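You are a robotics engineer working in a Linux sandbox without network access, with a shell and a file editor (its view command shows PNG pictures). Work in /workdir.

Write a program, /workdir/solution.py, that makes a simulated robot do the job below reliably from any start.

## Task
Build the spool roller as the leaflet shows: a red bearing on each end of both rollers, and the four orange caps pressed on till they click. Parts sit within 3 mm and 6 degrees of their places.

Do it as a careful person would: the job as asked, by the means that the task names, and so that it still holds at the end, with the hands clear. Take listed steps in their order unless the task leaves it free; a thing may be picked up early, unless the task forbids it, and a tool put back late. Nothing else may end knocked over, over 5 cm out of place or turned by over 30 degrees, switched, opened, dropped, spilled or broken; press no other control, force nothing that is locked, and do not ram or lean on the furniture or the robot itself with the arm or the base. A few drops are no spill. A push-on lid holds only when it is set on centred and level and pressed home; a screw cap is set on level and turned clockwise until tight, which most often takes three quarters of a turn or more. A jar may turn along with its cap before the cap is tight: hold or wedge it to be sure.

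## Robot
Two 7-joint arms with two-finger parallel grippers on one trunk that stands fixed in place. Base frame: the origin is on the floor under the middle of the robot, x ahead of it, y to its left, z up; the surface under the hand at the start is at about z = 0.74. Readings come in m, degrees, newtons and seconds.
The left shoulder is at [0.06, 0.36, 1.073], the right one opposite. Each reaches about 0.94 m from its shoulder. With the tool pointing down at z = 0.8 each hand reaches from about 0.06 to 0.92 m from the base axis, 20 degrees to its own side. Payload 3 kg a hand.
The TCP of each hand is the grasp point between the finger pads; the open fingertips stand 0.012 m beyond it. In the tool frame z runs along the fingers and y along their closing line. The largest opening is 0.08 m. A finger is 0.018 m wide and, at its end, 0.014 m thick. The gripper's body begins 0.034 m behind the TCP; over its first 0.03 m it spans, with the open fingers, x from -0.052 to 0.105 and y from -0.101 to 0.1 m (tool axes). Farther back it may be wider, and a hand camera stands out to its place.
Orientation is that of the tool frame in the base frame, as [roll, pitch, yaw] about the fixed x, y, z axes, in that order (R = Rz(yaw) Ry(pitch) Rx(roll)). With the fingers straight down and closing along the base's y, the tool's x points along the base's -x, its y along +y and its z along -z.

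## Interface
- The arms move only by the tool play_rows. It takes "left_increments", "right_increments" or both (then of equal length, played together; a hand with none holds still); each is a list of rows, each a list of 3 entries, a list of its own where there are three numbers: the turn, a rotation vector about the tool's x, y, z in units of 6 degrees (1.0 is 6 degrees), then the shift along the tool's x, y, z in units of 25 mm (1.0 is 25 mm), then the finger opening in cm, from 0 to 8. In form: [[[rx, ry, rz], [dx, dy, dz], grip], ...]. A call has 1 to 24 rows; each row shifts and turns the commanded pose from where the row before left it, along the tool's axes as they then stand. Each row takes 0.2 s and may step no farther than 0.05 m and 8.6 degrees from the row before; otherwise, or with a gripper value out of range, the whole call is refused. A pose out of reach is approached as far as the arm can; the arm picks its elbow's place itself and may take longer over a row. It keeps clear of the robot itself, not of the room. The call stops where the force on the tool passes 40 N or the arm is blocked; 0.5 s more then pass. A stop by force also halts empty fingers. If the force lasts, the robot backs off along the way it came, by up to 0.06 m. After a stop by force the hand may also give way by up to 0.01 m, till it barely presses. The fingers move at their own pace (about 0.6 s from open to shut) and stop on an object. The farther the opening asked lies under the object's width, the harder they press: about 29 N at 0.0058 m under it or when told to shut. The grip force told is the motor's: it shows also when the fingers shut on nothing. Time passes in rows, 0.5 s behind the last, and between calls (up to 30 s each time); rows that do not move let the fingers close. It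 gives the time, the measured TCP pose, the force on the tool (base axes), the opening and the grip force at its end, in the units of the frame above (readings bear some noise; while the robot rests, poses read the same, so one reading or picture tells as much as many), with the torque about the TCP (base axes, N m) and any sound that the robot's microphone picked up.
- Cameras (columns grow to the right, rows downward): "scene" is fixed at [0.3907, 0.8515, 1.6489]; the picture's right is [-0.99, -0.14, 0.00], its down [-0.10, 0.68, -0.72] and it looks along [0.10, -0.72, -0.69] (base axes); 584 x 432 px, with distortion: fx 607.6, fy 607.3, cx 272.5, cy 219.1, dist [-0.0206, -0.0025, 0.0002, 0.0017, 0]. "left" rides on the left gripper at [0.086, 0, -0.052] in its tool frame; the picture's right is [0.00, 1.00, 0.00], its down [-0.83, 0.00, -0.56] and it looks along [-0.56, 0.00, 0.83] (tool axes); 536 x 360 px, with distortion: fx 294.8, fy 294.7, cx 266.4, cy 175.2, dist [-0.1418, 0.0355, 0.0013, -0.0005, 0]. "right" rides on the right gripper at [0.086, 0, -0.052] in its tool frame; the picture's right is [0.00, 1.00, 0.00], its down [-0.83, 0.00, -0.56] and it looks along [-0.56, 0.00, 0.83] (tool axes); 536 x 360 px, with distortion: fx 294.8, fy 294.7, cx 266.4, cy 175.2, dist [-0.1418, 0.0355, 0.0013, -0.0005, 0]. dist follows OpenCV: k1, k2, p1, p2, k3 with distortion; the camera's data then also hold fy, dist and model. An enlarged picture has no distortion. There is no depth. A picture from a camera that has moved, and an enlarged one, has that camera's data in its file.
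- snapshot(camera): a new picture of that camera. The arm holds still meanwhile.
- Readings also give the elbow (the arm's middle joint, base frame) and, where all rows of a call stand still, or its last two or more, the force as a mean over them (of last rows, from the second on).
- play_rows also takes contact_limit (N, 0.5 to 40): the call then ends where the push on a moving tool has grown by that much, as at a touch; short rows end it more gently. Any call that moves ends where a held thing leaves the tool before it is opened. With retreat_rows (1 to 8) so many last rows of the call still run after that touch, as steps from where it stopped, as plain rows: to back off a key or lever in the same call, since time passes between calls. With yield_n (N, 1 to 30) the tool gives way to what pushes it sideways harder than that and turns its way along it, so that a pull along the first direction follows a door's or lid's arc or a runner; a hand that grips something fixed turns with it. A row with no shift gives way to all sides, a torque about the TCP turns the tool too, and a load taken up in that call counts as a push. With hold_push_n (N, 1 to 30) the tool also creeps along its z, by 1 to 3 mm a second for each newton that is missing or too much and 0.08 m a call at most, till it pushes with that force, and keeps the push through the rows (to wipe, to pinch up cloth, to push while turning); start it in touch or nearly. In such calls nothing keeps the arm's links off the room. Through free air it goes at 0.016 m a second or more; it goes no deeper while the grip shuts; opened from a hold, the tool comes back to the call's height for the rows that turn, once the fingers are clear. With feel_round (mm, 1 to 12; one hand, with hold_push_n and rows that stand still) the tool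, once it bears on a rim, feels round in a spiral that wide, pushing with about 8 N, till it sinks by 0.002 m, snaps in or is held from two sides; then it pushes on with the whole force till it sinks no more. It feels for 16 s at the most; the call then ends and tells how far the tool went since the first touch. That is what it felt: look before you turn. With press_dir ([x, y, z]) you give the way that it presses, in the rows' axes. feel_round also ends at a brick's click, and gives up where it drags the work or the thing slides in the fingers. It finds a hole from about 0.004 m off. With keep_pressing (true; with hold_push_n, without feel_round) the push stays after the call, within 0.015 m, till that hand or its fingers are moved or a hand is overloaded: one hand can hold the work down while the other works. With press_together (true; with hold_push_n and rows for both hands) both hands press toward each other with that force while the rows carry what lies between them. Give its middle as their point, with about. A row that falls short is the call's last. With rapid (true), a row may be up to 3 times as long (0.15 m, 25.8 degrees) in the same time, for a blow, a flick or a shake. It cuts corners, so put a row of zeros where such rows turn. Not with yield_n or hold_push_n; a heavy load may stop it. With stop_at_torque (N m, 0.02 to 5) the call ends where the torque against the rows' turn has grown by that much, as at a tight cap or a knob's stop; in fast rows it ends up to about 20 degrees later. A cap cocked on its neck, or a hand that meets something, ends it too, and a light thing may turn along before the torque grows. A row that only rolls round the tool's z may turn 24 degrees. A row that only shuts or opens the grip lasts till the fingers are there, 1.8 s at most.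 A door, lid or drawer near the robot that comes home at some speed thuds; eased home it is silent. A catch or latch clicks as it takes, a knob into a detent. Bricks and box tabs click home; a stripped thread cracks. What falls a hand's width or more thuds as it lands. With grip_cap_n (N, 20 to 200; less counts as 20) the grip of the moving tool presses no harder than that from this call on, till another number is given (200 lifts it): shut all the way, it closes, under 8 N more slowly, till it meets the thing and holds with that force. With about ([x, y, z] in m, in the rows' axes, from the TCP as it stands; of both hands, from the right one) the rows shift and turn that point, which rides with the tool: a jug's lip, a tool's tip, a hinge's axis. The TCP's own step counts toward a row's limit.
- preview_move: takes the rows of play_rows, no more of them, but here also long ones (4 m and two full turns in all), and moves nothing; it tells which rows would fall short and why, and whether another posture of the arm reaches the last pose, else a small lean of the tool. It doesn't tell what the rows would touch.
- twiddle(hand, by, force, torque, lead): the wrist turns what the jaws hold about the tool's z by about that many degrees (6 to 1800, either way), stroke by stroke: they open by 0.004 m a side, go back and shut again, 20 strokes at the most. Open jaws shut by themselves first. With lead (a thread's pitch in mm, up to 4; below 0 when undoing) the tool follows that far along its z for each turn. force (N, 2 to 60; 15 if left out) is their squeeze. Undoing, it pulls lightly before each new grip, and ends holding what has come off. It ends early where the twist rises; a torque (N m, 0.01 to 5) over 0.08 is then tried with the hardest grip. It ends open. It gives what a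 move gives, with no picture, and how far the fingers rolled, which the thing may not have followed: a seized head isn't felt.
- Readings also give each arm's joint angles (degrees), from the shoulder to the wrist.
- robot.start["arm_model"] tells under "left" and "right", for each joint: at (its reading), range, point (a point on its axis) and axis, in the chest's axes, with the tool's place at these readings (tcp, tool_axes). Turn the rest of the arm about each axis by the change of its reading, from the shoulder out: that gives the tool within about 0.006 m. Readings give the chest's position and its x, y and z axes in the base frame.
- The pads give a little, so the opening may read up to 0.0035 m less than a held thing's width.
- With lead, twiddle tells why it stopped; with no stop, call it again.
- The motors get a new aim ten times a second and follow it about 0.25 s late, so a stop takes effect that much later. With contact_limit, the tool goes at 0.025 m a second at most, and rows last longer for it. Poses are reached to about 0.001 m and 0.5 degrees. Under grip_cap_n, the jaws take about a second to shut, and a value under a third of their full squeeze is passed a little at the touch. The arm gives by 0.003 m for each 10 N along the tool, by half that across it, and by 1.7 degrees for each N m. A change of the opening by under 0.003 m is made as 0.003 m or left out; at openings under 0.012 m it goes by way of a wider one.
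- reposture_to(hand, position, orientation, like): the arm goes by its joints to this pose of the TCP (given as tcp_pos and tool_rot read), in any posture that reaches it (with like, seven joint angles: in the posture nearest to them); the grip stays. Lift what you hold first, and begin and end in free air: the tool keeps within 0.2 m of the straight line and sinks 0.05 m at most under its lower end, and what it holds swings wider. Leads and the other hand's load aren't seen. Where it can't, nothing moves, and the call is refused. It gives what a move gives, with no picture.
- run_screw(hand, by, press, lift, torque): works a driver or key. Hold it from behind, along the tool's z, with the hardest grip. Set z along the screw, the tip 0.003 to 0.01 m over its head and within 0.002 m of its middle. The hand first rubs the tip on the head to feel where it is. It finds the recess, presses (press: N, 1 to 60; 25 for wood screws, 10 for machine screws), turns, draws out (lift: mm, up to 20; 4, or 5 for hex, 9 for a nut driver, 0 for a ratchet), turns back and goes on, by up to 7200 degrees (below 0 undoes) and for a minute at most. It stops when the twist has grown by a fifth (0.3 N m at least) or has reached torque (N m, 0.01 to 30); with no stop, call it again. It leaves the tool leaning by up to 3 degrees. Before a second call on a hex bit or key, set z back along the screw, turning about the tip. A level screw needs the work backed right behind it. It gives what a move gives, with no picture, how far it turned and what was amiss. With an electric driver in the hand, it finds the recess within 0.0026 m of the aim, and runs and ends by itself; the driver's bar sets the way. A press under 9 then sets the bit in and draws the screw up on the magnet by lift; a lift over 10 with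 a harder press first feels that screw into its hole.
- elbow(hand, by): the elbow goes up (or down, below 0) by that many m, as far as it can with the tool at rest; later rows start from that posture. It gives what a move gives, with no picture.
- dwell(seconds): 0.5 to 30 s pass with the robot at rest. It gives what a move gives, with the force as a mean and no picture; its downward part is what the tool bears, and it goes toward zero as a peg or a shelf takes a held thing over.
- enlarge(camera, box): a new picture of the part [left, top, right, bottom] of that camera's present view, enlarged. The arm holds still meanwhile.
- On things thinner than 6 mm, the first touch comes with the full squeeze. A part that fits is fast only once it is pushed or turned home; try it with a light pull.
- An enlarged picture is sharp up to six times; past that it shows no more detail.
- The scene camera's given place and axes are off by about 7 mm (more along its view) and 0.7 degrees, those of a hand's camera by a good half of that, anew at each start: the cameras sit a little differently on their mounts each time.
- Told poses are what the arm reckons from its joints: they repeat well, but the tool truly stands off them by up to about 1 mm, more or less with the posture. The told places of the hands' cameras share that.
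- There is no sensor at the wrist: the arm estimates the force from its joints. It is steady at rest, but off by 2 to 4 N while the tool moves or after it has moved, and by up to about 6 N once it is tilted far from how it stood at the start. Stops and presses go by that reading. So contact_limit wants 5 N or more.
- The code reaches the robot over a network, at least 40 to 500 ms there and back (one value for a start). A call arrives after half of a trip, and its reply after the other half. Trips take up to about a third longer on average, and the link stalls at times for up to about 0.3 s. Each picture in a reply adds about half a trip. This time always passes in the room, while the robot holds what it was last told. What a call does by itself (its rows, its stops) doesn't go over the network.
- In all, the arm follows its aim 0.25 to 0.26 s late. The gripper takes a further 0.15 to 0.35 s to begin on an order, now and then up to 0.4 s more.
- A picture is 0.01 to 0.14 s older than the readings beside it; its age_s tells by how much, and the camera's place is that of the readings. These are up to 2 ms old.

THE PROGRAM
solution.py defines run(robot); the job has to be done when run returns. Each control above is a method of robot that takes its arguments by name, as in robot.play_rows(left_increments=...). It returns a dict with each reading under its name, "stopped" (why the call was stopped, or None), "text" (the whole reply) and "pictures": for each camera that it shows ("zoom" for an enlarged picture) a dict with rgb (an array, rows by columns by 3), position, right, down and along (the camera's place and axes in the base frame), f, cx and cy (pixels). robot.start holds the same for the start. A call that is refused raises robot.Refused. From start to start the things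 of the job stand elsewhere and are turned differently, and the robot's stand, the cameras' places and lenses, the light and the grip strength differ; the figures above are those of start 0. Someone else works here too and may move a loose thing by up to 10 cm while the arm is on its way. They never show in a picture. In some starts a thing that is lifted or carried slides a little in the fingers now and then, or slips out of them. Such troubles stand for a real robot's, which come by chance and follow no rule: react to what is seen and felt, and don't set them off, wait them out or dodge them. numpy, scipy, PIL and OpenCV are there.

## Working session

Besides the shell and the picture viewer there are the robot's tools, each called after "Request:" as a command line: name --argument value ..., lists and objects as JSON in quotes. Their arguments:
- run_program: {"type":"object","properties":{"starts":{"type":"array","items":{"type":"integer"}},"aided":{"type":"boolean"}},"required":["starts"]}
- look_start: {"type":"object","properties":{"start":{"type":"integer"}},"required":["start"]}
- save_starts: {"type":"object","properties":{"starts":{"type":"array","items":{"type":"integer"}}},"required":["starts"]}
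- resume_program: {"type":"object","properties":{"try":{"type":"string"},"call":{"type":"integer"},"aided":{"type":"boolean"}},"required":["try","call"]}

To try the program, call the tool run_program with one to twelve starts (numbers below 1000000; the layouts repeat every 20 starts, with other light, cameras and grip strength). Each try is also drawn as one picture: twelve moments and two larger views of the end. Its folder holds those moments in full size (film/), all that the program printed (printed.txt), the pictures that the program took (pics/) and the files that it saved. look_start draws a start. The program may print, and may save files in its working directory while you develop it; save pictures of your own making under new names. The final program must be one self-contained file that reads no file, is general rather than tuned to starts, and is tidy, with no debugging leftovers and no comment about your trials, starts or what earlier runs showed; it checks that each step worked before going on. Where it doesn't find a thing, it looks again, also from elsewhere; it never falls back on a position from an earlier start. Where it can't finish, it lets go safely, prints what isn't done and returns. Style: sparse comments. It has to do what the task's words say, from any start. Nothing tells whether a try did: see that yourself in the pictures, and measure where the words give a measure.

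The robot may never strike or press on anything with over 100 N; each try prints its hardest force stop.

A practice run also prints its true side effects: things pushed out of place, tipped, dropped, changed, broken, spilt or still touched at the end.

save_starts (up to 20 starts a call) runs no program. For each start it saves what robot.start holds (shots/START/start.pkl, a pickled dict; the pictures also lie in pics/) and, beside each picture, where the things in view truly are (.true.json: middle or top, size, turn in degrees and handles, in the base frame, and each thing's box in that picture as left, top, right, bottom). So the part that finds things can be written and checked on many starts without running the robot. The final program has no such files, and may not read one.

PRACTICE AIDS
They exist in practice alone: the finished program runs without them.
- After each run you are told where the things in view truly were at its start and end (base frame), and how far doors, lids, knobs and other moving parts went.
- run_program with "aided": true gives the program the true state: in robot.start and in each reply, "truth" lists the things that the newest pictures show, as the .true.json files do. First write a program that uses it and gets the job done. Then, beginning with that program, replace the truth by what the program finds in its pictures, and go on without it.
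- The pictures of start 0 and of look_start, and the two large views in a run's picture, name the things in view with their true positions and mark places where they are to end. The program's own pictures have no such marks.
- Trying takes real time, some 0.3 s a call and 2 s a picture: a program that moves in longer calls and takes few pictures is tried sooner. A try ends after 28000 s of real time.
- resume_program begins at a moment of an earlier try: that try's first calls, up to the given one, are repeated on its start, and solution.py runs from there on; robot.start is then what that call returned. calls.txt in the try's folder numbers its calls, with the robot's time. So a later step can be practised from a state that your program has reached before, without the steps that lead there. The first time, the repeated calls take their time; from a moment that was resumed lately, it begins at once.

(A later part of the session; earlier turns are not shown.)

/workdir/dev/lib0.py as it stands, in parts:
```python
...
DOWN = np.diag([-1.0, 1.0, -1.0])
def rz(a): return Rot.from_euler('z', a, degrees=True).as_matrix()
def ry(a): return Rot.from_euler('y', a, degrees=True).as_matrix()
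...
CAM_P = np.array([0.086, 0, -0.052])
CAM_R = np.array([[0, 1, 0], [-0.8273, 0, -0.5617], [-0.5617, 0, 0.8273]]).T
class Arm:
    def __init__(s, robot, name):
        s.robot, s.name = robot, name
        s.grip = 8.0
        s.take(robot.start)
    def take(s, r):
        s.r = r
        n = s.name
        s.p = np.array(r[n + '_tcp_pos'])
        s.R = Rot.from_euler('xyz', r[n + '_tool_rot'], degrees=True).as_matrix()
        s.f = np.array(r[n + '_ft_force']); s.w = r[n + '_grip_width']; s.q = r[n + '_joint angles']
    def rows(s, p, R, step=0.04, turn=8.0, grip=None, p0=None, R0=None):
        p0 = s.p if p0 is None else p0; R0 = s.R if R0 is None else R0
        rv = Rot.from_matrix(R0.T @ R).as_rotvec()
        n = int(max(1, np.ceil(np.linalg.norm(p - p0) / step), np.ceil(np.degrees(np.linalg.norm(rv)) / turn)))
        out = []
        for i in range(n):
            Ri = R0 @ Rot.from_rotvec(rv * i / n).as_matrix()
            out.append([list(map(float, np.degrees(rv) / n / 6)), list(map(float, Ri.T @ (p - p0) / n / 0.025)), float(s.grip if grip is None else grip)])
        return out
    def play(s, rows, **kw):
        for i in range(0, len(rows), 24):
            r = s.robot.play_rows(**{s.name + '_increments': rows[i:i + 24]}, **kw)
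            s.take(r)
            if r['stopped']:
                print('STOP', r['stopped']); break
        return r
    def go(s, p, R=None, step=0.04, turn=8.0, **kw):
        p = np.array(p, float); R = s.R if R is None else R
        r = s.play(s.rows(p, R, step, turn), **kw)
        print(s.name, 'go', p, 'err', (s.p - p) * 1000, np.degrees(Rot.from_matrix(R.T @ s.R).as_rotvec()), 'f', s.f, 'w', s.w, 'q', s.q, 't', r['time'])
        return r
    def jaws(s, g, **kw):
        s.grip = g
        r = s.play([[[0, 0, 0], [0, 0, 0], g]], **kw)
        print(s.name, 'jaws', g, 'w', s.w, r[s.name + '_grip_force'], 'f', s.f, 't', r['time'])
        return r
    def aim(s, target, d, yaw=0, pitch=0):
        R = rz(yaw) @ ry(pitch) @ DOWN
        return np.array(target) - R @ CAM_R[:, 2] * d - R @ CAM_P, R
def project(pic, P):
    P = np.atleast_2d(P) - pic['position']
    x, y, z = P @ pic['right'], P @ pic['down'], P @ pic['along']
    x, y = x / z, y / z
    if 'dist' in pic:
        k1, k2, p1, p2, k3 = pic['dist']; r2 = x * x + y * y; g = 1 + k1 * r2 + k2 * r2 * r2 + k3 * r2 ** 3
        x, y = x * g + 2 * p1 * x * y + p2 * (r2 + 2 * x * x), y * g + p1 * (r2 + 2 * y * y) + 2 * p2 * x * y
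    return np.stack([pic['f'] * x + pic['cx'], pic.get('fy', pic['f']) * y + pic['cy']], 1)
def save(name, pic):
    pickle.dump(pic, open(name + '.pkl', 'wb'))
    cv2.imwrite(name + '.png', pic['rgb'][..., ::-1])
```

```bash
cd /workdir; ls runs/002_start0 runs/002_start0/*/ | head -80; head -c 6000 runs/002_start0/printed.txt; cat runs/002_start0/calls.txt | cut -c1-200
cat > dev/mont.py <<'EOF'
import sys
from PIL import Image
out, cols, *fs = sys.argv[1:]
cols=int(cols)
ims=[Image.open(f).convert('RGB') for f in fs]
w=max(i.width for i in ims); h=max(i.height for i in ims)
W=Image.new('RGB',(w*cols,h*((len(ims)+cols-1)//cols)))
for k,i in enumerate(ims): W.paste(i,((k%cols)*w,(k//cols)*h))
W.save(out)
EOF
```

```text
runs/002_start0:
a0.pkl
a0.png
a1.pkl
a1.png
a10.pkl
a10.png
a2.pkl
a2.png
a3.pkl
a3.png
a4.pkl
a4.png
a5.pkl
a5.png
a6.pkl
a6.png
a7.pkl
a7.png
a8.pkl
a8.png
a9.pkl
a9.png
calls.txt
film
film.png
pics
printed.txt
solution.py

runs/002_start0/film/:
00_0s.png
01_0s.png
02_6s.png
03_6s.png
04_12s.png
05_12s.png
06_18s.png
07_18s.png
08_24s.png
09_24s.png
10_24s.png
11_24s.png

runs/002_start0/pics/:
000_left.json
000_left.png
000_right.json
000_right.png
000_scene.json
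000_scene.png
003_right.json
003_right.png
004_zoom.json
004_zoom.png
007_zoom.json
007_zoom.png
009_zoom.json
009_zoom.png
012_zoom.json
012_zoom.png
014_zoom.json
014_zoom.png
016_zoom.json
016_zoom.png
019_zoom.json
019_zoom.png
021_zoom.json
021_zoom.png
024_right.json
024_right.png
025_zoom.json
025_zoom.png
[{'name': 'white roller', 'centre': [0.66, 0.125, 0.771], 'size': [0.028, 0.028, 0.112], 'yaw': -178.0, 'tilt': 90, 'foot_top_z': [0.757, 0.785]}, {'name': 'white roller', 'centre': [0.66, -0.285, 0.771], 'size': [0.028, 0.028, 0.112], 'yaw': -178.0, 'tilt': 90, 'foot_top_z': [0.757, 0.785]}, {'name': 'red ball bearing', 'centre': [0.585, 0.07, 0.765], 'size': [0.026, 0.026, 0.008], 'yaw': -180.0, 'tilt': 90, 'foot_top_z': [0.752, 0.778]}, {'name': 'red ball bearing', 'centre': [0.585, 0.15, 0.765], 'size': [0.026, 0.026, 0.008], 'yaw': -180.0, 'tilt': 90, 'foot_top_z': [0.752, 0.778]}, {'name': 'red ball bearing', 'centre': [0.585, -0.23, 0.765], 'size': [0.026, 0.026, 0.008], 'yaw': -180.0, 'tilt': 90, 'foot_top_z': [0.752, 0.778]}, {'name': 'red ball bearing', 'centre': [0.585, -0.31, 0.765], 'size': [0.026, 0.026, 0.008], 'yaw': -180.0, 'tilt': 90, 'foot_top_z': [0.752, 0.778]}, {'name': 'orange bearing cap', 'centre': [0.452, 0.064, 0.757], 'size': [0.013, 0.048, 0.025], 'yaw': -158.0, 'tilt': 90, 'foot_top_z': [0.74, 0.775]}, {'name': 'orange bearing cap', 'centre': [0.489, 0.222, 0.758], 'size': [0.013, 0.048, 0.025], 'yaw': 58.0, 'tilt': 90, 'foot_top_z': [0.752, 0.765]}, {'name': 'orange bearing cap', 'centre': [0.537, -0.241, 0.758], 'size': [0.013, 0.048, 0.025], 'yaw': 161.0, 'tilt': 90, 'foot_top_z': [0.752, 0.765]}, {'name': 'orange bearing cap', 'centre': [0.486, -0.316, 0.758], 'size': [0.013, 0.048, 0.025], 'yaw': -37.0, 'tilt': 90, 'foot_top_z':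 [0.752, 0.765]}, {'name': 'black roller frame', 'centre': [0.58, -0.08, 0.769], 'size': [0.152, 0.136, 0.034], 'yaw': -90.0, 'tilt': 0, 'foot_top_z': [0.752, 0.786]}, {'name': 'spool roller kit board', 'centre': [0.58, -0.08, 0.753], 'size': [0.64, 0.25, 0.026], 'yaw': -90.0, 'tilt': 0, 'foot_top_z': [0.74, 0.766]}]
left go [0.45 0.35 1.1 ] err [-0.1  0.1  0.1] [ 0.1 -0.   0. ] f [1.3 0.8 0.3] w 0.08 q [10.3, -29.5, -7.9, 143.3, -4.1, 65.9, 5.1] t 2.0
right go [ 0.5256 -0.08    0.9248] err [-0.475  0.8   -0.425] [0.2    0.0002 0.1   ] f [1.3 1.1 1.5] w 0.08 q [14.7, 11.5, 16.5, 127.9, -5.2, 41.2, 34.8] t 4.0
dict_keys(['stopped', 'text', 'time', 'left_tcp_pos', 'left_tool_rot', 'left_ft_force', 'left_moment', 'left_grip_width', 'left_grip_force', 'left_joint angles', 'left_elbow', 'right_tcp_pos', 'right_tool_rot', 'right_ft_force', 'right_moment', 'right_grip_width', 'right_grip_force', 'right_joint angles', 'right_elbow', "right joints allow a turn about the tool's z of", 'chest position', 'chest axes', 'truth', 'pictures']) dict_keys([]) time: 4.0
left_tcp_pos: [0.45, 0.3501, 1.1001]
left_tool_rot: [-180.0, 0.0, -180.0]
left_ft_force: [1.1, 1.1, 0.6]
left_moment: [-0.11, -0.01, 0.0]
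left_grip_width: 0.08
left_grip_force: 0.0
left_joint angles: [10.2, -29.4, -7.9, 143.3, -4.2, 66.0, 5.1]
left_elbow: [-0.0211, 0.386, 1.3879]
right_tcp_pos: [0.5251, -0.0792, 0.9244]
right_tool_rot: [-179.8, 0.0, 179.9]
right_ft_force: [1.3, 1.1, 1.5]
right_moment: [-0.11, 0.17, 0.11]
right_grip_width: 0.08
right_grip_force: 0.1
right_joint angles: [14.7, 11.5, 16.5, 127.9, -5.2, 41.2, 34.8]
right_elbow: [0.1901, -0.302, 1.367]
right joints allow a turn about the tool's z of: [90.0, -280.0]
chest position: [-0.0003, -0.0001, 1.073]
chest axes: [[1.0, 0.0, 0.0002], [0.0, 1.0, 0.0001], [-0.0002, -0.0001, 1.0]]
dict_keys(['stopped', 'text', 'taken', 'truth', 'pictures']) taken
a1 {'position': array([ 0.4389, -0.0786,  0.9757]), 'right': array([0.0022, 1.    , 0.0005]), 'down': array([ 0.827 , -0.002 ,  0.5623]), 'along': array([ 0.5623, -0.0008, -0.827 ]), 'f': 563.4, 'cx': 268.5, 'cy': 179.4, 'age_s': 0.082, 'rgb': (357, 536, 3)} None
dict_keys(['stopped', 'text', '1.91 times; it has an f, cx and cy of its own', 'truth', 'pictures']) 1.91 times; it has an f, cx and cy of its own
right go [ 0.5355 -0.13    0.8586] err [ 0.989 -1.    -0.441] [-0.1 -0.   0. ] f [1.  0.3 1.1] w 0.08 q [11.8, 17.5, 13.4, 131.7, -7.5, 31.5, 31.0] t 5.8
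a2 {'position': array([ 0.4501, -0.1297,  0.9098]), 'right': array([0.0025, 1.    , 0.0004]), 'down': array([ 0.8272, -0.0023,  0.5619]), 'along': array([ 0.5619, -0.001 , -0.8272]), 'f': 862.6, 'cx': 269.0, 'cy': 179.4, 'age_s': 0.084, 'rgb': (357, 536, 3)} None
right go [ 0.5414 -0.1504  0.8752] err [-0.8015  0.0082  0.213 ] [ 0.1    -0.0003 -0.3   ] f [ 0.5 -0.4  0.4] w 0.08 q [-2.8, 15.9, 25.7, 132.5, -12.5, 33.7, -47.8] t 9.0
a3 {'position': array([ 0.5261, -0.2347,  0.9261]), 'right': array([-0.985,  0.173, -0.001]), 'down': array([0.1426, 0.8151, 0.5617]), 'along': array([ 0.098 ,  0.5531, -0.8274]), 'f': 862.6, 'cx': 269.0, 'cy': 179.4, 'age_s': 0.097, 'rgb': (357, 536, 3)} None
right go [ 0.5866 -0.13    0.8688] err [ 0.7603 -0.1    -0.1921] [-0.2121  0.1999  0.1658] f [ 0.3 -0.5 -1.5] w 0.08 q [8.8, 39.2, 13.4, 91.4, 3.8, 82.1, 20.3] t 12.1
a4 {'position': array([ 0.5454, -0.1288,  0.9588]), 'right': array([0.0061, 1.    , 0.0005]), 'down': array([ 1.    , -0.0061, -0.0023]), 'along': array([-0.0022,  0.0006, -1.    ]), 'f': 862.6, 'cx': 269.0, 'cy': 179.4, 'age_s': 0.093, 'rgb': (357, 536, 3)} None
right go [ 0.5275 -0.241   0.8466] err [-0.811 -0.4   -0.941] [-0.1997 -0.2003  0.1997] f [ 0.2 -0.1  1.1] w 0.08 q [5.2, 13.1, 8.5, 141.2, -4.2, 25.6, 17.4] t 14.0
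a5 {'position': array([ 0.4403, -0.2398,  0.8972]), 'right': array([0.0056, 1.    , 0.0019]), 'down': array([ 0.8258, -0.0057,  0.5639]), 'along': array([ 0.5639, -0.0016, -0.8258]), 'f': 862.6, 'cx': 269.0, 'cy': 179.4, 'age_s': 0.082, 'rgb': (357, 536, 3)} None
right go [ 0.4765 -0.316   0.8466] err [0.789 0.    0.659] [ 0.3003  0.099  -0.4003] f [0.1 0.4 0.7] w 0.08 q [-0.6, 5.5, 6.3, 152.6, -2.3, 22.1, 7.4] t 15.5
a6 {'position': array([ 0.3913, -0.315 ,  0.8987]), 'right': array([-0.0037,  1.    , -0.0058]), 'down': array([0.8287, 0.0063, 0.5597]), 'along': array([ 0.5597, -0.0028, -0.8287]), 'f': 862.6, 'cx': 269.0, 'cy': 179.4, 'age_s': 0.08, 'rgb': (357, 536, 3)} None
right go [ 0.5818 -0.3189  0.8536] err [-0.5546 -0.1833 -0.341 ] [-0.2001  0.09981 2.0 s play_rows
2 4.0 s play_rows
3 4.2 s snapshot
4 4.5 s enlarge
5 5.8 s play_rows
6 6.0 s enlarge
7 9.0 s play_rows
8 9.1 s enlarge
9 12.1 s play_rows
10 12.3 s enlarge
11 14.0 s play_rows
12 14.2 s enlarge
13 15.5 s play_rows
14 15.7 s enlarge
15 18.3 s play_rows
16 18.4 s enlarge
17 21.0 s play_rows
18 21.2 s enlarge
19 23.6 s play_rows
20 23.8 s snapshot
21 24.0 s enlarge
```

```bash
cd /workdir/runs/002_start0; python3 ../../dev/mont.py /workdir/pics/m.png 3 a1.png a2.png a3.png a4.png a5.png a6.png a7.png a8.png a10.png
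```

```text
(no output)
```

View /workdir/pics/m.png

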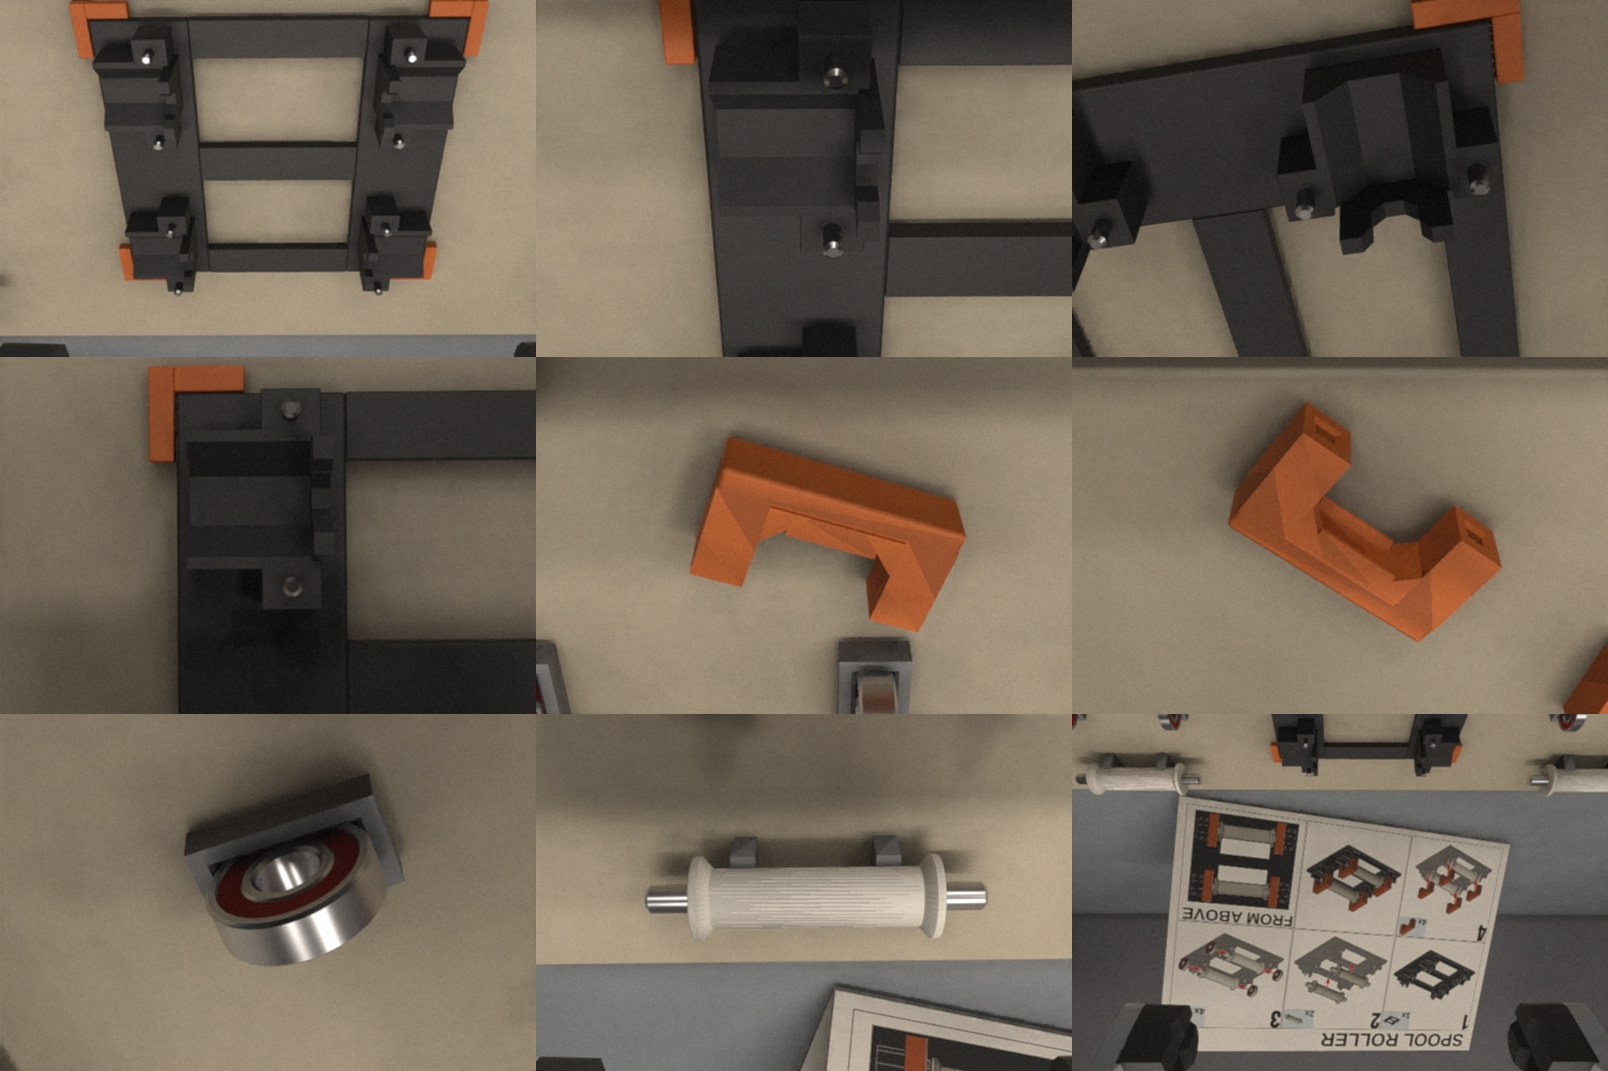

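```bash
cd /workdir; cat > dev/exp2.py <<'EOF'
def zoom(robot, arm, name, box):
    r = robot.enlarge(camera=arm.name, box=box)
    p = r['pictures']['zoom']
    save(name, p)
    return r
def run(robot):
    L, R = Arm(robot, 'left'), Arm(robot, 'right')
    F = np.array([0.58, -0.08, 0.77])
    L.go([0.45, 0.35, 1.1])
    R.go([0.62, -0.1, 1.0], ry(-25) @ DOWN)
    r = robot.snapshot(camera='right'); save('b0', r['pictures']['right'])
    k = 0
    for y in (60, 165):
        for x in (90, 205, 320):
            zoom(robot, R, 'l%d' % k, [x, y, x + 160, y + 120]); k += 1
    # settle test
    for i in range(3):
        r = robot.dwell(seconds=0.5); R.take(r); print(R.p, r['right_tool_rot'], R.f)
    for i in range(3):
        r = R.play([[[0,0,0],[0,0,0],8]]); print(R.p, r['right_tool_rot'], R.f, r['time'])
    for i in range(6):
        r = R.play([[[0,0,0],[0,0.008,0],8]]); print(R.p, r['right_tool_rot'], R.f, r['time'])
    for i in range(6):
        r = R.play([[[0,0,0],[0,-0.008,0],8]]); print(R.p, r['right_tool_rot'], R.f, r['time'])
    for i in range(6):
        r = R.play([[[0,0,0],[0,(-1)**i*1.5,0],8]]*2); print(R.p, r['right_tool_rot'], R.f, r['time'])
    R.go([0.45, -0.3, 0.95], DOWN)
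    r = robot.snapshot(camera='right'); save('g80', r['pictures']['right'])
    R.jaws(2.6)
    r = robot.snapshot(camera='right'); save('g26', r['pictures']['right'])
    R.jaws(0)
    r = robot.snapshot(camera='right'); save('g0', r['pictures']['right'])
    R.jaws(3)
    R.go([0.5, -0.1, 0.95], rz(-90) @ DOWN)
    L.go(*L.aim([0.5, -0.1, 0.96], 0.3, -90, -45))
    r = robot.snapshot(camera='left'); save('h0', r['pictures']['left'])
    zoom(robot, L, 'h1', [186, 115, 346, 235])
    R.go([0.5, -0.1, 0.95], DOWN)
    r = robot.snapshot(camera='left'); save('h2', r['pictures']['left'])
    zoom(robot, L, 'h3', [186, 115, 346, 235])
EOF
cat dev/lib0.py dev/exp2.py > solution.py
```

```text
(no output)
```

Request:
run_program --starts '[0]' --aided true

```text
start 0: the program ran to its end; ended at 48 s after 47 calls; force stops 0; side effects: none; picture: runs/003_start0/film.png
truly, at the start (base frame, m): white roller middle [0.66, 0.125, 0.771], turned -178.0 degrees; white roller middle [0.66, -0.285, 0.771], turned -178.0 degrees; red ball bearing middle [0.585, 0.07, 0.765], turned -180.0 degrees; red ball bearing middle [0.585, 0.15, 0.765], turned -180.0 degrees; red ball bearing middle [0.585, -0.23, 0.765], turned -180.0 degrees; red ball bearing middle [0.585, -0.31, 0.765], turned -180.0 degrees; orange bearing cap middle [0.452, 0.064, 0.757], turned -158.0 degrees; orange bearing cap middle [0.489, 0.222, 0.758], turned 58.0 degrees; orange bearing cap middle [0.537, -0.241, 0.758], turned 161.0 degrees; orange bearing cap middle [0.486, -0.316, 0.758], turned -37.0 degrees; black roller frame middle [0.58, -0.08, 0.769], turned -90.0 degrees; spool roller kit board middle [0.58, -0.08, 0.753], turned -90.0 degrees
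truly, at the end (base frame, m): white roller middle [0.66, 0.125, 0.771], turned -178.0 degrees; white roller middle [0.66, -0.285, 0.771], turned -178.0 degrees; red ball bearing middle [0.585, 0.07, 0.765], turned -180.0 degrees; red ball bearing middle [0.585, 0.15, 0.765], turned -180.0 degrees; red ball bearing middle [0.585, -0.23, 0.765], turned -180.0 degrees; red ball bearing middle [0.585, -0.31, 0.765], turned -180.0 degrees; orange bearing cap middle [0.452, 0.064, 0.757], turned -158.0 degrees; orange bearing cap middle [0.489, 0.222, 0.758], turned 58.0 degrees; orange bearing cap middle [0.537, -0.241, 0.758], turned 161.0 degrees; orange bearing cap middle [0.486, -0.316, 0.758], turned -37.0 degrees; black roller frame middle [0.58, -0.08, 0.769], turned -90.0 degrees; spool roller kit board middle [0.58, -0.08, 0.753], turned -90.0 degrees; leaflet middle [0.876, -0.1, 0.873], turned -106.0 degrees
 err [-0.1  0.2  0.1] [0.2268 0.0002 0.2719] f [-0.7  0.5  1.7] w 0.08 q [12.1, 9.2, 13.3, 125.2, -29.6, 26.0, 49.6] t 3.9
[ 0.6196 -0.1     0.9997] [179.9, 25.0, 179.8] [0.  0.8 2.3]
[ 0.6197 -0.1     0.9997] [179.9, 25.0, 179.8] [0.  0.8 2.3]
[ 0.6196 -0.1     0.9997] [179.9, 25.0, 179.8] [0.  0.8 2.4]
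[ 0.6196 -0.0999  0.9997] [179.9, 25.0, 179.8] [0.1 0.8 2.2] 9.9
[ 0.6196 -0.1     0.9997] [179.9, 25.0, 179.8] [0.  0.8 2.3] 10.8
[ 0.6197 -0.1     0.9997] [179.9, 25.0, 179.8] [0.1 0.8 2.2] 11.7
[ 0.6196 -0.1     0.9997] [179.9, 25.0, 179.8] [0.1 0.8 2.3] 12.6
[ 0.6196 -0.1     0.9997] [179.9, 25.0, 179.8] [0.  0.8 2.3] 13.5
[ 0.6196 -0.1     0.9997] [179.9, 25.0, 179.8] [0.  0.7 2.3] 14.3
[ 0.6196 -0.1     0.9997] [179.9, 25.0, 179.8] [0.  0.8 2.3] 15.2
[ 0.6193 -0.0989  0.9996] [180.0, 25.0, 179.8] [-0.3  0.2  3. ] 16.1
[ 0.6193 -0.099   0.9996] [179.9, 25.0, 179.8] [-0.5  0.3  3. ] 17.0
[ 0.6193 -0.099   0.9996] [179.9, 25.0, 179.8] [-0.3  0.2  3. ] 17.9
[ 0.6193 -0.099   0.9996] [179.9, 25.0, 179.8] [-0.3  0.3  3. ] 18.7
[ 0.6193 -0.099   0.9996] [179.9, 25.0, 179.8] [-0.2  0.2  3. ] 19.6
[ 0.6197 -0.1001  0.9998] [179.9, 25.0, 179.8] [0.6 0.  2.8] 20.5
[ 0.6197 -0.1     0.9998] [179.9, 25.0, 179.8] [0.6 0.1 2.9] 21.3
[ 0.6196 -0.1     0.9998] [179.9, 25.0, 179.8] [0.6 0.1 2.9] 22.2
[ 0.6192 -0.0253  1.0002] [-179.9, 25.0, 179.7] [-0.6 -0.5  1.4] 23.3
[ 0.6201 -0.0999  0.9999] [179.8, 25.1, 179.8] [-0.4  0.9  1.6] 24.4
[ 0.6204 -0.0248  1.0001] [-179.9, 25.0, 179.7] [-1.  -0.8  2. ] 25.4
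[ 0.6199 -0.0999  0.9996] [179.8, 25.1, 179.8] [-0.6  1.7  2.7] 26.5
[ 0.6202 -0.0247  1.0005] [-179.9, 25.0, 179.7] [0.1 0.3 2.1] 27.6
[ 0.6198 -0.1     0.9999] [179.8, 25.1, 179.8] [-0.4  1.4  2.2] 28.7
right go [ 0.45 -0.3   0.95] err [ 0.9 -0.3  0.7] [ 0.0998 -0.1002 -0.1999] f [ 1.2  1.2 -0.1] w 0.08 q [4.8, -15.1, 4.1, 155.2, 1.4, 39.7, 7.5] t 30.7
right jaws 2.6 w 0.0258 0.0 f [ 0.5  1.2 -0.5] t 32.6
right jaws 0 w 0.0 23.1 f [ 0.4  1.3 -0.4] t 34.2
right jaws 3 w 0.0299 0.1 f [ 0.5  1.1 -0.5] t 35.7
right go [ 0.5  -0.1   0.95] err [ 0.2  0.4 -0.2] [-0.0005  0.2     0.3   ] f [-0.4  0.2  0.1] w 0.0299 q [-66.7, -39.9, 93.4, 130.2, 49.1, 58.4, 87.0] t 40.2
left go [0.5    0.0971 1.0404] err [0.8    0.1293 0.1161] [0.  0.2 0. ] f [2.3 0.3 0. ] w 0.08 q [67.2, -11.2, -44.3, 139.3, 53.0, 42.9, -106.2] t 43.5
right go [ 0.5  -0.1   0.95] err [0.  0.1 0.3] [-0.0998  0.2001 -0.0998] f [-0.3  1.   1.1] w 0.0299 q [-70.9, -19.8, 100.6, 132.4, 27.2, 47.3, 11.1] t 47.0
```

```bash
cd /workdir/runs/003_start0; python3 -c "
from PIL import Image
for k in range(6): Image.open(f'l{k}.png').rotate(180).save(f'r{k}.png')
"; python3 ../../dev/mont.py /workdir/pics/m.png 3 r5.png r4.png r3.png r2.png r1.png r0.png;  python3 ../../dev/mont.py /workdir/pics/m2.png 3 g80.png g26.png g0.png h0.png h1.png h2.png h3.png
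```

```text
(no output)
```

View /workdir/pics/m.png

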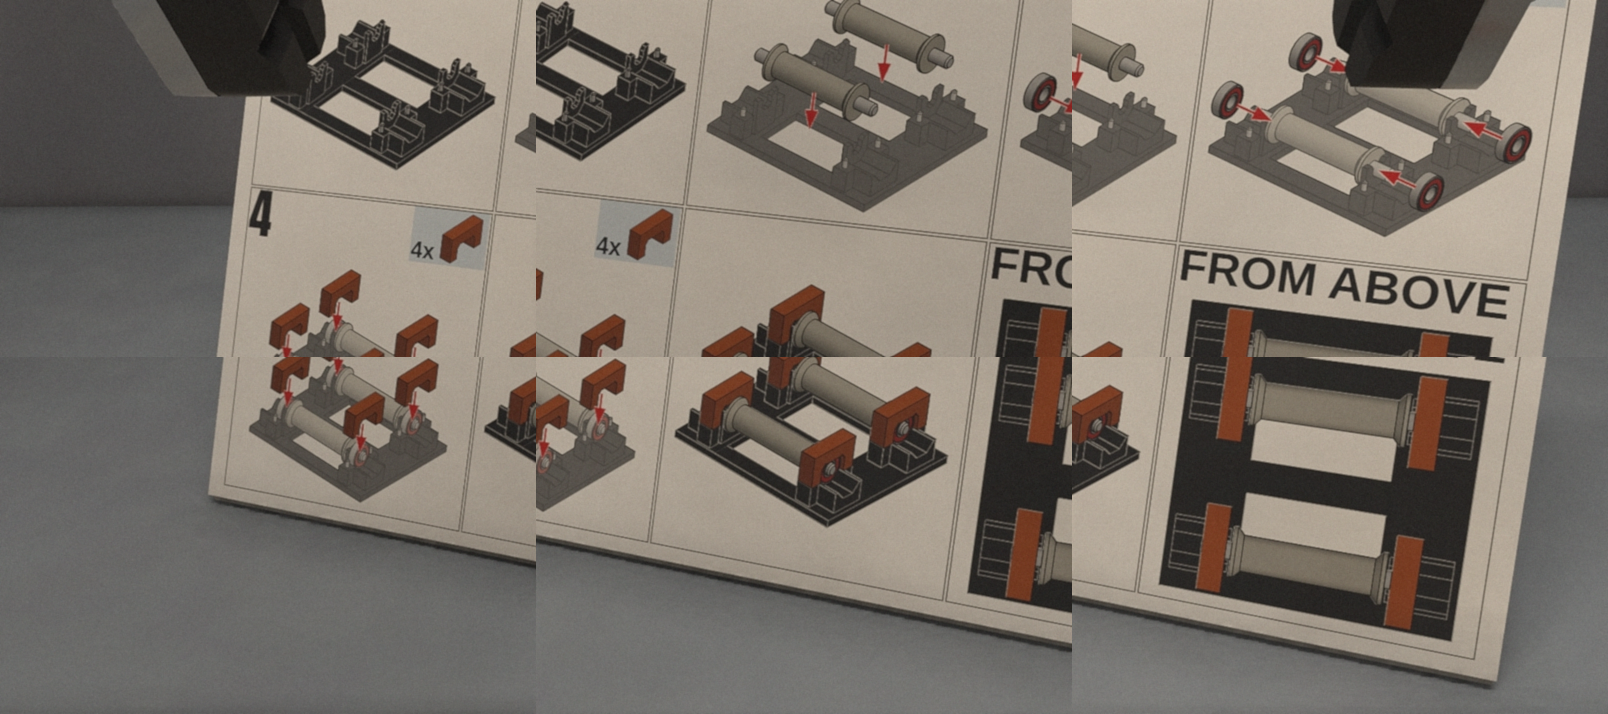

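View /workdir/pics/m2.png

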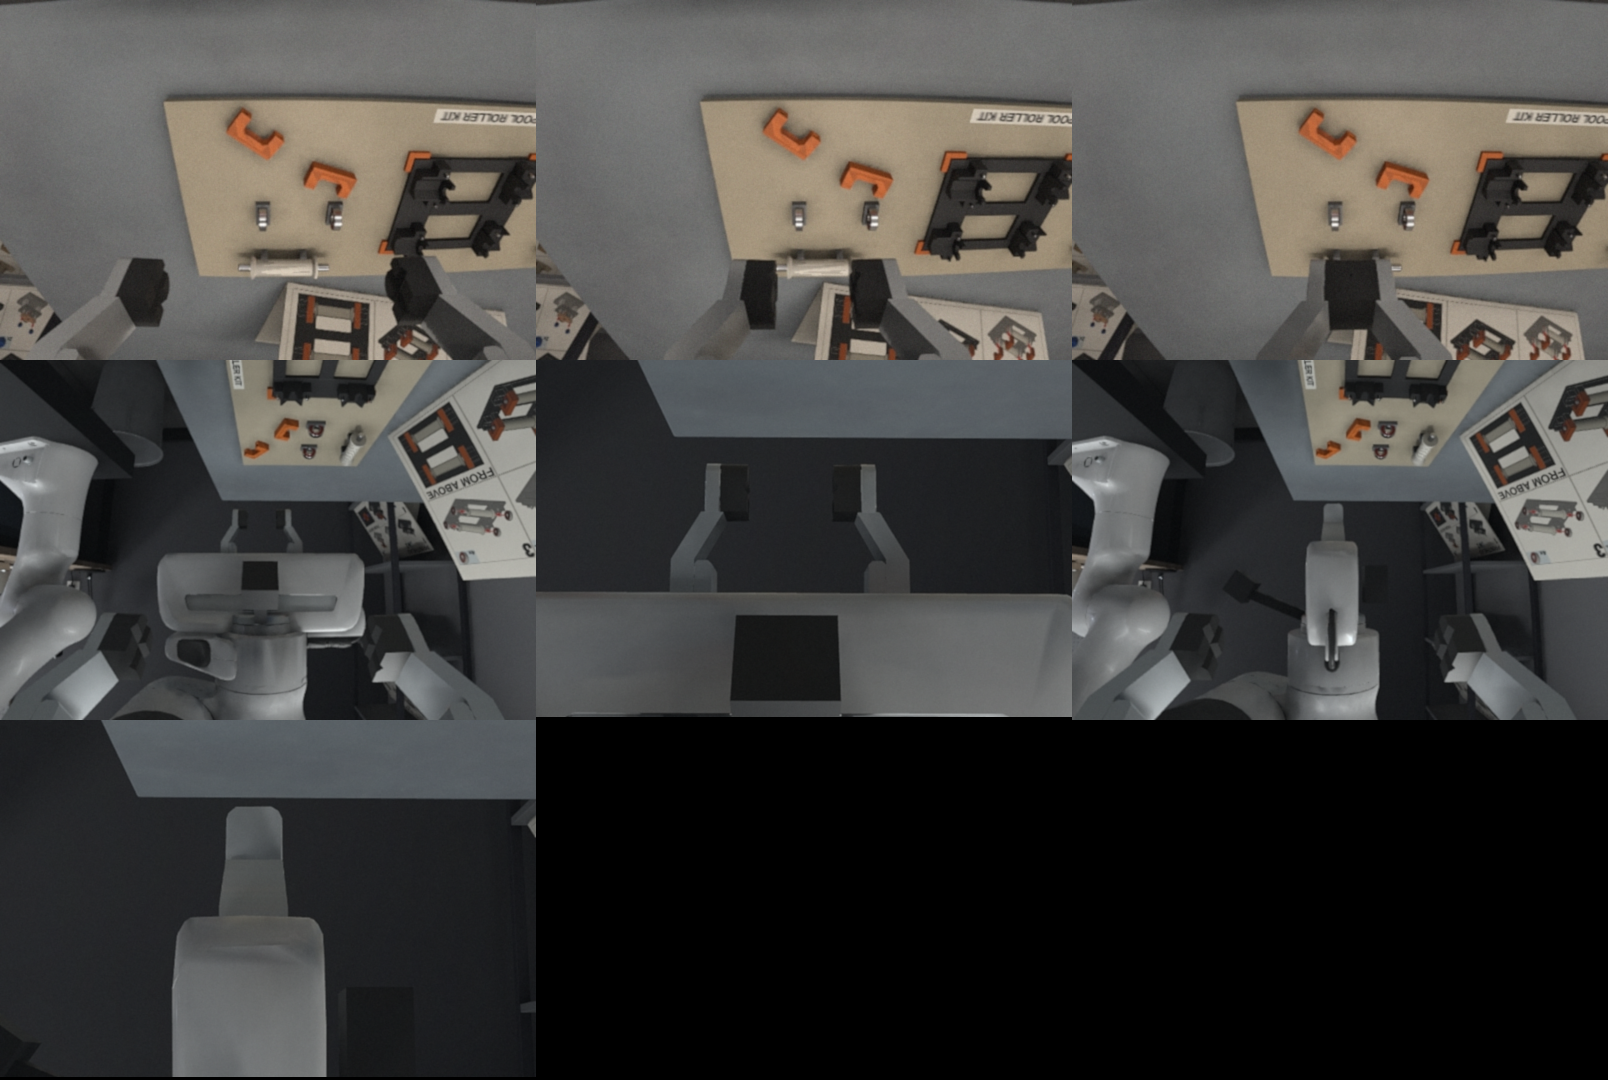

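```bash
cd /workdir; python3 - <<'EOF'
s=open('dev/lib0.py').read()
s=s.replace("""        s.take(robot.start)
""","""        s.take(robot.start)
        s.cp, s.cR = s.p.copy(), s.R.copy()
""")
s=s.replace("p0 = s.p if p0 is None else p0; R0 = s.R if R0 is None else R0","p0 = s.cp if p0 is None else p0; R0 = s.cR if R0 is None else R0")
s=s.replace("""R = s.R if R is None else R
        r = s.play(s.rows(p, R, step, turn), **kw)
""","""R = s.cR if R is None else R
        r = s.play(s.rows(p, R, step, turn), **kw)
        s.cp, s.cR = (s.p.copy(), s.R.copy()) if r['stopped'] else (p, R)
""")
s+='''
def zoom(robot, arm, name, box):
    r = robot.enlarge(camera=arm.name, box=[int(b) for b in box])
    p = r['pictures']['zoom']; p['tp'], p['tR'], p['w'] = arm.p, arm.R, arm.w
    save(name, p)
    return r
def snap(robot, arm, name):
    r = robot.snapshot(camera=arm.name)
    p = r['pictures'][arm.name]; p['tp'], p['tR'], p['w'] = arm.p, arm.R, arm.w
    save(name, p)
    return r
def cbox(k): return [266 - 268 / k, 175 - 180 / k, 266 + 268 / k, 175 + 180 / k]
def zoomat(robot, arm, name, P, k):
    pic = dict(robot.start['pictures'].get(arm.name) or {'f': 294.8, 'cx': 266.4, 'cy': 175.2})
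    C = arm.R @ CAM_R
    pic.update(position=arm.p + arm.R @ CAM_P, right=C[:, 0], down=C[:, 1], along=C[:, 2])
    u, v = project(pic, np.array(P))[0]
    u = np.clip(u, 268 / k, 536 - 268 / k); v = np.clip(v, 180 / k, 360 - 180 / k)
    return zoom(robot, arm, name, [u - 268 / k, v - 180 / k, u + 268 / k, v + 180 / k])
'''
open('dev/lib0.py','w').write(s)
EOF
cat > dev/exp3.py <<'EOF'
def run(robot):
    L, R = Arm(robot, 'left'), Arm(robot, 'right')
    F = np.array([0.58, -0.08, 0.765])
    L.go([0.45, 0.4, 1.1])
    k = 0
    for yaw, pitch, d in [(0, 0, .22), (0, 34, .24), (45, 10, .22), (90, 0, .22), (90, 34, .24), (45, -10, .26), (-45, 10, .22), (-80, 20, .24), (0, -15, .24)]:
        R.go(*R.aim(F, d, yaw, pitch))
        zoom(robot, R, 'f%d' % k, cbox(1.5)); k += 1
    S = F + [-0.04, -0.055, 0.008]
    k = 0
    for yaw, pitch, d in [(0, -25, .17), (0, 34, .16), (45, -10, .16), (90, -25, .17), (90, 0, .16)]:
        R.go(*R.aim(S, d, yaw, pitch))
        zoom(robot, R, 's%d' % k, cbox(3.5)); k += 1
    R.go([0.55, -0.13, 0.84], rz(90) @ DOWN)
    for i in range(12):
        r = R.play([[[0,0,0],[0.012,0,0],8]]); print(R.p, r['right_tool_rot'], R.q)
    for i in range(12):
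        r = R.play([[[0,0,0],[0,0.012,0],8]]); print(R.p, r['right_tool_rot'], R.q)
    for i in range(12):
        r = R.play([[[0,0,0],[0,0,0.012],8]]); print(R.p, r['right_tool_rot'], R.q)
    R.cp = R.cp + R.cR @ np.full(3, 0.0036)
    C = np.array([0.486, -0.316, 0.758])
    Rg = rz(-37) @ DOWN
    R.go(C + [0, 0, 0.09], Rg)
    k = 0
    for yaw, pitch, d in [(-37, 34, .15), (-37, -20, .16), (53, -10, .15)]:
        R.go(*R.aim(C, d, yaw, pitch))
        zoom(robot, R, 'c%d' % k, cbox(4)); k += 1
    R.go(C + [0, 0, 0.06], Rg)
    R.jaws(6.5)
    R.go(C + [0, 0, 0.008], Rg, step=0.02)
    snap(robot, R, 'p0')
    R.jaws(0)
    R.go(C + [0, 0, 0.06], Rg)
    snap(robot, R, 'p1')
    zoomat(robot, R, 'p2', R.p + [0, 0, -0.008], 2)
    R.go([0.5, -0.1, 0.95], rz(90) @ ry(-60) @ DOWN)
    T = R.p + R.R @ [0, 0, 0.008]
    L.go(*L.aim(T, 0.15, -90, -20))
    zoom(robot, L, 'p3', cbox(4))
    R.go([0.5, -0.1, 0.95], rz(90) @ ry(-60) @ DOWN @ rz(180-1))
    zoom(robot, L, 'p4', cbox(4))
EOF
cat dev/lib0.py dev/exp3.py > solution.py
```

```text
(no output)
```

Request:
run_program --starts '[0]' --aided true

```text
start 0: the program ran to its end; ended at 102 s after 86 calls; force stops 0; side effects: roller cap3 is still touched; picture: runs/004_start0/film.png
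truly, at the start (base frame, m): white roller middle [0.66, 0.125, 0.771], turned -178.0 degrees; white roller middle [0.66, -0.285, 0.771], turned -178.0 degrees; red ball bearing middle [0.585, 0.07, 0.765], turned -180.0 degrees; red ball bearing middle [0.585, 0.15, 0.765], turned -180.0 degrees; red ball bearing middle [0.585, -0.23, 0.765], turned -180.0 degrees; red ball bearing middle [0.585, -0.31, 0.765], turned -180.0 degrees; orange bearing cap middle [0.452, 0.064, 0.757], turned -158.0 degrees; orange bearing cap middle [0.489, 0.222, 0.758], turned 58.0 degrees; orange bearing cap middle [0.537, -0.241, 0.758], turned 161.0 degrees; orange bearing cap middle [0.486, -0.316, 0.758], turned -37.0 degrees; black roller frame middle [0.58, -0.08, 0.769], turned -90.0 degrees; spool roller kit board middle [0.58, -0.08, 0.753], turned -90.0 degrees
truly, at the end (base frame, m): white roller middle [0.66, 0.125, 0.771], turned -177.0 degrees; white roller middle [0.66, -0.285, 0.771], turned -177.0 degrees; red ball bearing middle [0.585, 0.07, 0.765], turned -179.0 degrees; red ball bearing middle [0.585, 0.15, 0.765], turned -179.0 degrees; red ball bearing middle [0.585, -0.23, 0.765], turned -179.0 degrees; red ball bearing middle [0.585, -0.31, 0.765], turned -179.0 degrees; orange bearing cap middle [0.452, 0.064, 0.757], turned -158.0 degrees; orange bearing cap middle [0.489, 0.222, 0.758], turned 58.0 degrees; orange bearing cap middle [0.537, -0.241, 0.758], turned 161.0 degrees; orange bearing cap middle [0.5, -0.095, 0.946], turned -90.0 degrees; black roller frame middle [0.58, -0.08, 0.769], turned -90.0 degrees; spool roller kit board middle [0.58, -0.08, 0.753], turned -90.0 degrees; leaflet middle [0.876, -0.1, 0.873], turned -106.0 degrees
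, 128.7, -30.5, 33.5, -44.1]
[ 0.5464 -0.1339  0.8386] [-180.0, 0.1, -89.8] [-15.7, 26.8, 38.7, 128.7, -30.5, 33.5, -44.1]
[ 0.5463 -0.134   0.8377] [-180.0, 0.1, -89.8] [-15.6, 27.0, 38.5, 128.6, -30.7, 33.5, -44.0]
[ 0.5463 -0.134   0.8377] [-180.0, 0.1, -89.8] [-15.6, 27.0, 38.5, 128.6, -30.7, 33.5, -44.0]
[ 0.5464 -0.134   0.8377] [-180.0, 0.1, -89.8] [-15.6, 27.0, 38.5, 128.6, -30.7, 33.5, -44.0]
[ 0.5463 -0.1338  0.8365] [-180.0, 0.1, -89.8] [-15.5, 27.1, 38.4, 128.6, -30.8, 33.4, -43.9]
[ 0.5464 -0.1338  0.8365] [-180.0, 0.1, -89.8] [-15.5, 27.1, 38.4, 128.6, -30.8, 33.4, -43.9]
[ 0.5463 -0.1338  0.8365] [-180.0, 0.1, -89.8] [-15.5, 27.1, 38.4, 128.6, -30.8, 33.4, -43.9]
[ 0.5463 -0.1338  0.8365] [-180.0, 0.1, -89.8] [-15.5, 27.1, 38.4, 128.6, -30.8, 33.4, -43.9]
right go [ 0.486 -0.316  0.848] err [-0.6 -0.7 -0.7] [-0.0995 -0.3002  0.1997] f [0.4 0.8 1. ] w 0.08 q [-13.0, 6.7, 17.9, 151.3, -5.7, 22.2, 47.2] t 71.2
right go [ 0.5194 -0.3411  0.8168] err [-0.7524 -0.8672 -0.8937] [ 0.3 -0.  -0. ] f [ 1.  -0.7 -1.6] w 0.08 q [-25.1, 27.6, 21.3, 123.7, 9.4, 59.8, 26.6] t 73.0
right go [ 0.4611 -0.2973  0.8322] err [-0.6417 -0.2321 -0.1969] [-0.0976  0.0995  0.2822] f [1.4 0.  1.8] w 0.08 q [20.2, 7.6, -16.5, 154.3, -73.6, 11.1, 113.2] t 75.5
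right go [ 0.4795 -0.3246  0.8293] err [-0.3    -0.3742 -0.1027] [ 0.1     0.1    -0.0001] f [-0.8  2.3  1.5] w 0.08 q [-61.7, 18.7, 55.4, 154.2, -34.0, 11.9, -28.3] t 78.8
right go [ 0.486 -0.316  0.818] err [-0.6 -0.8 -0.9] [-0.0009  0.2     0.5   ] f [0.1 0.1 1. ] w 0.08 q [-24.5, 13.6, 26.6, 150.1, -18.5, 18.8, 56.6] t 82.1
right jaws 6.5 w 0.065 0.0 f [0.8 0.5 0.2] t 83.2
right go [ 0.486 -0.316  0.766] err [-1.1 -0.6 -0.5] [-0.0997  0.2002 -0.1998] f [-0.7  0.4  0.4] w 0.065 q [-18.1, 23.3, 17.4, 147.0, -32.0, 12.6, 66.2] t 84.5
right jaws 0 w 0.0478 29.1 f [ 0.4  1.2 -0.7] t 86.3
right go [ 0.486 -0.316  0.818] err [-0.5 -0.6 -1. ] [-0.1002  0.1999  0.1002] f [0.5 0.5 0.3] w 0.0478 q [-26.5, 13.8, 28.4, 150.0, -19.9, 18.9, 57.3] t 87.4
right go [ 0.5  -0.1   0.95] err [ 0.1 -0.3 -0.6] [ 0.2538  0.0989 -0.2008] f [-1.3  0.6 -0.5] w 0.0478 q [-71.8, 82.8, 78.1, 143.2, -53.1, 24.3, -49.3] t 91.9
left go [ 0.5001 -0.0704  1.0137] err [0.3645 0.6606 0.1679] [ 0.1    -0.1     0.0001] f [0.3 2.3 1.1] w 0.08 q [40.3, 9.5, 1.6, 119.2, 23.1, 40.0, -64.5] t 96.0
right go [ 0.5  -0.1   0.95] err [ 0.3 -0.4 -0.4] [ 0.0244 -0.0704 -0.4038] f [-0.4  0.1 -0.4] w 0.0478 q [-67.3, 53.9, 84.6, 146.5, 21.1, 15.5, 76.3] t 101.5
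```

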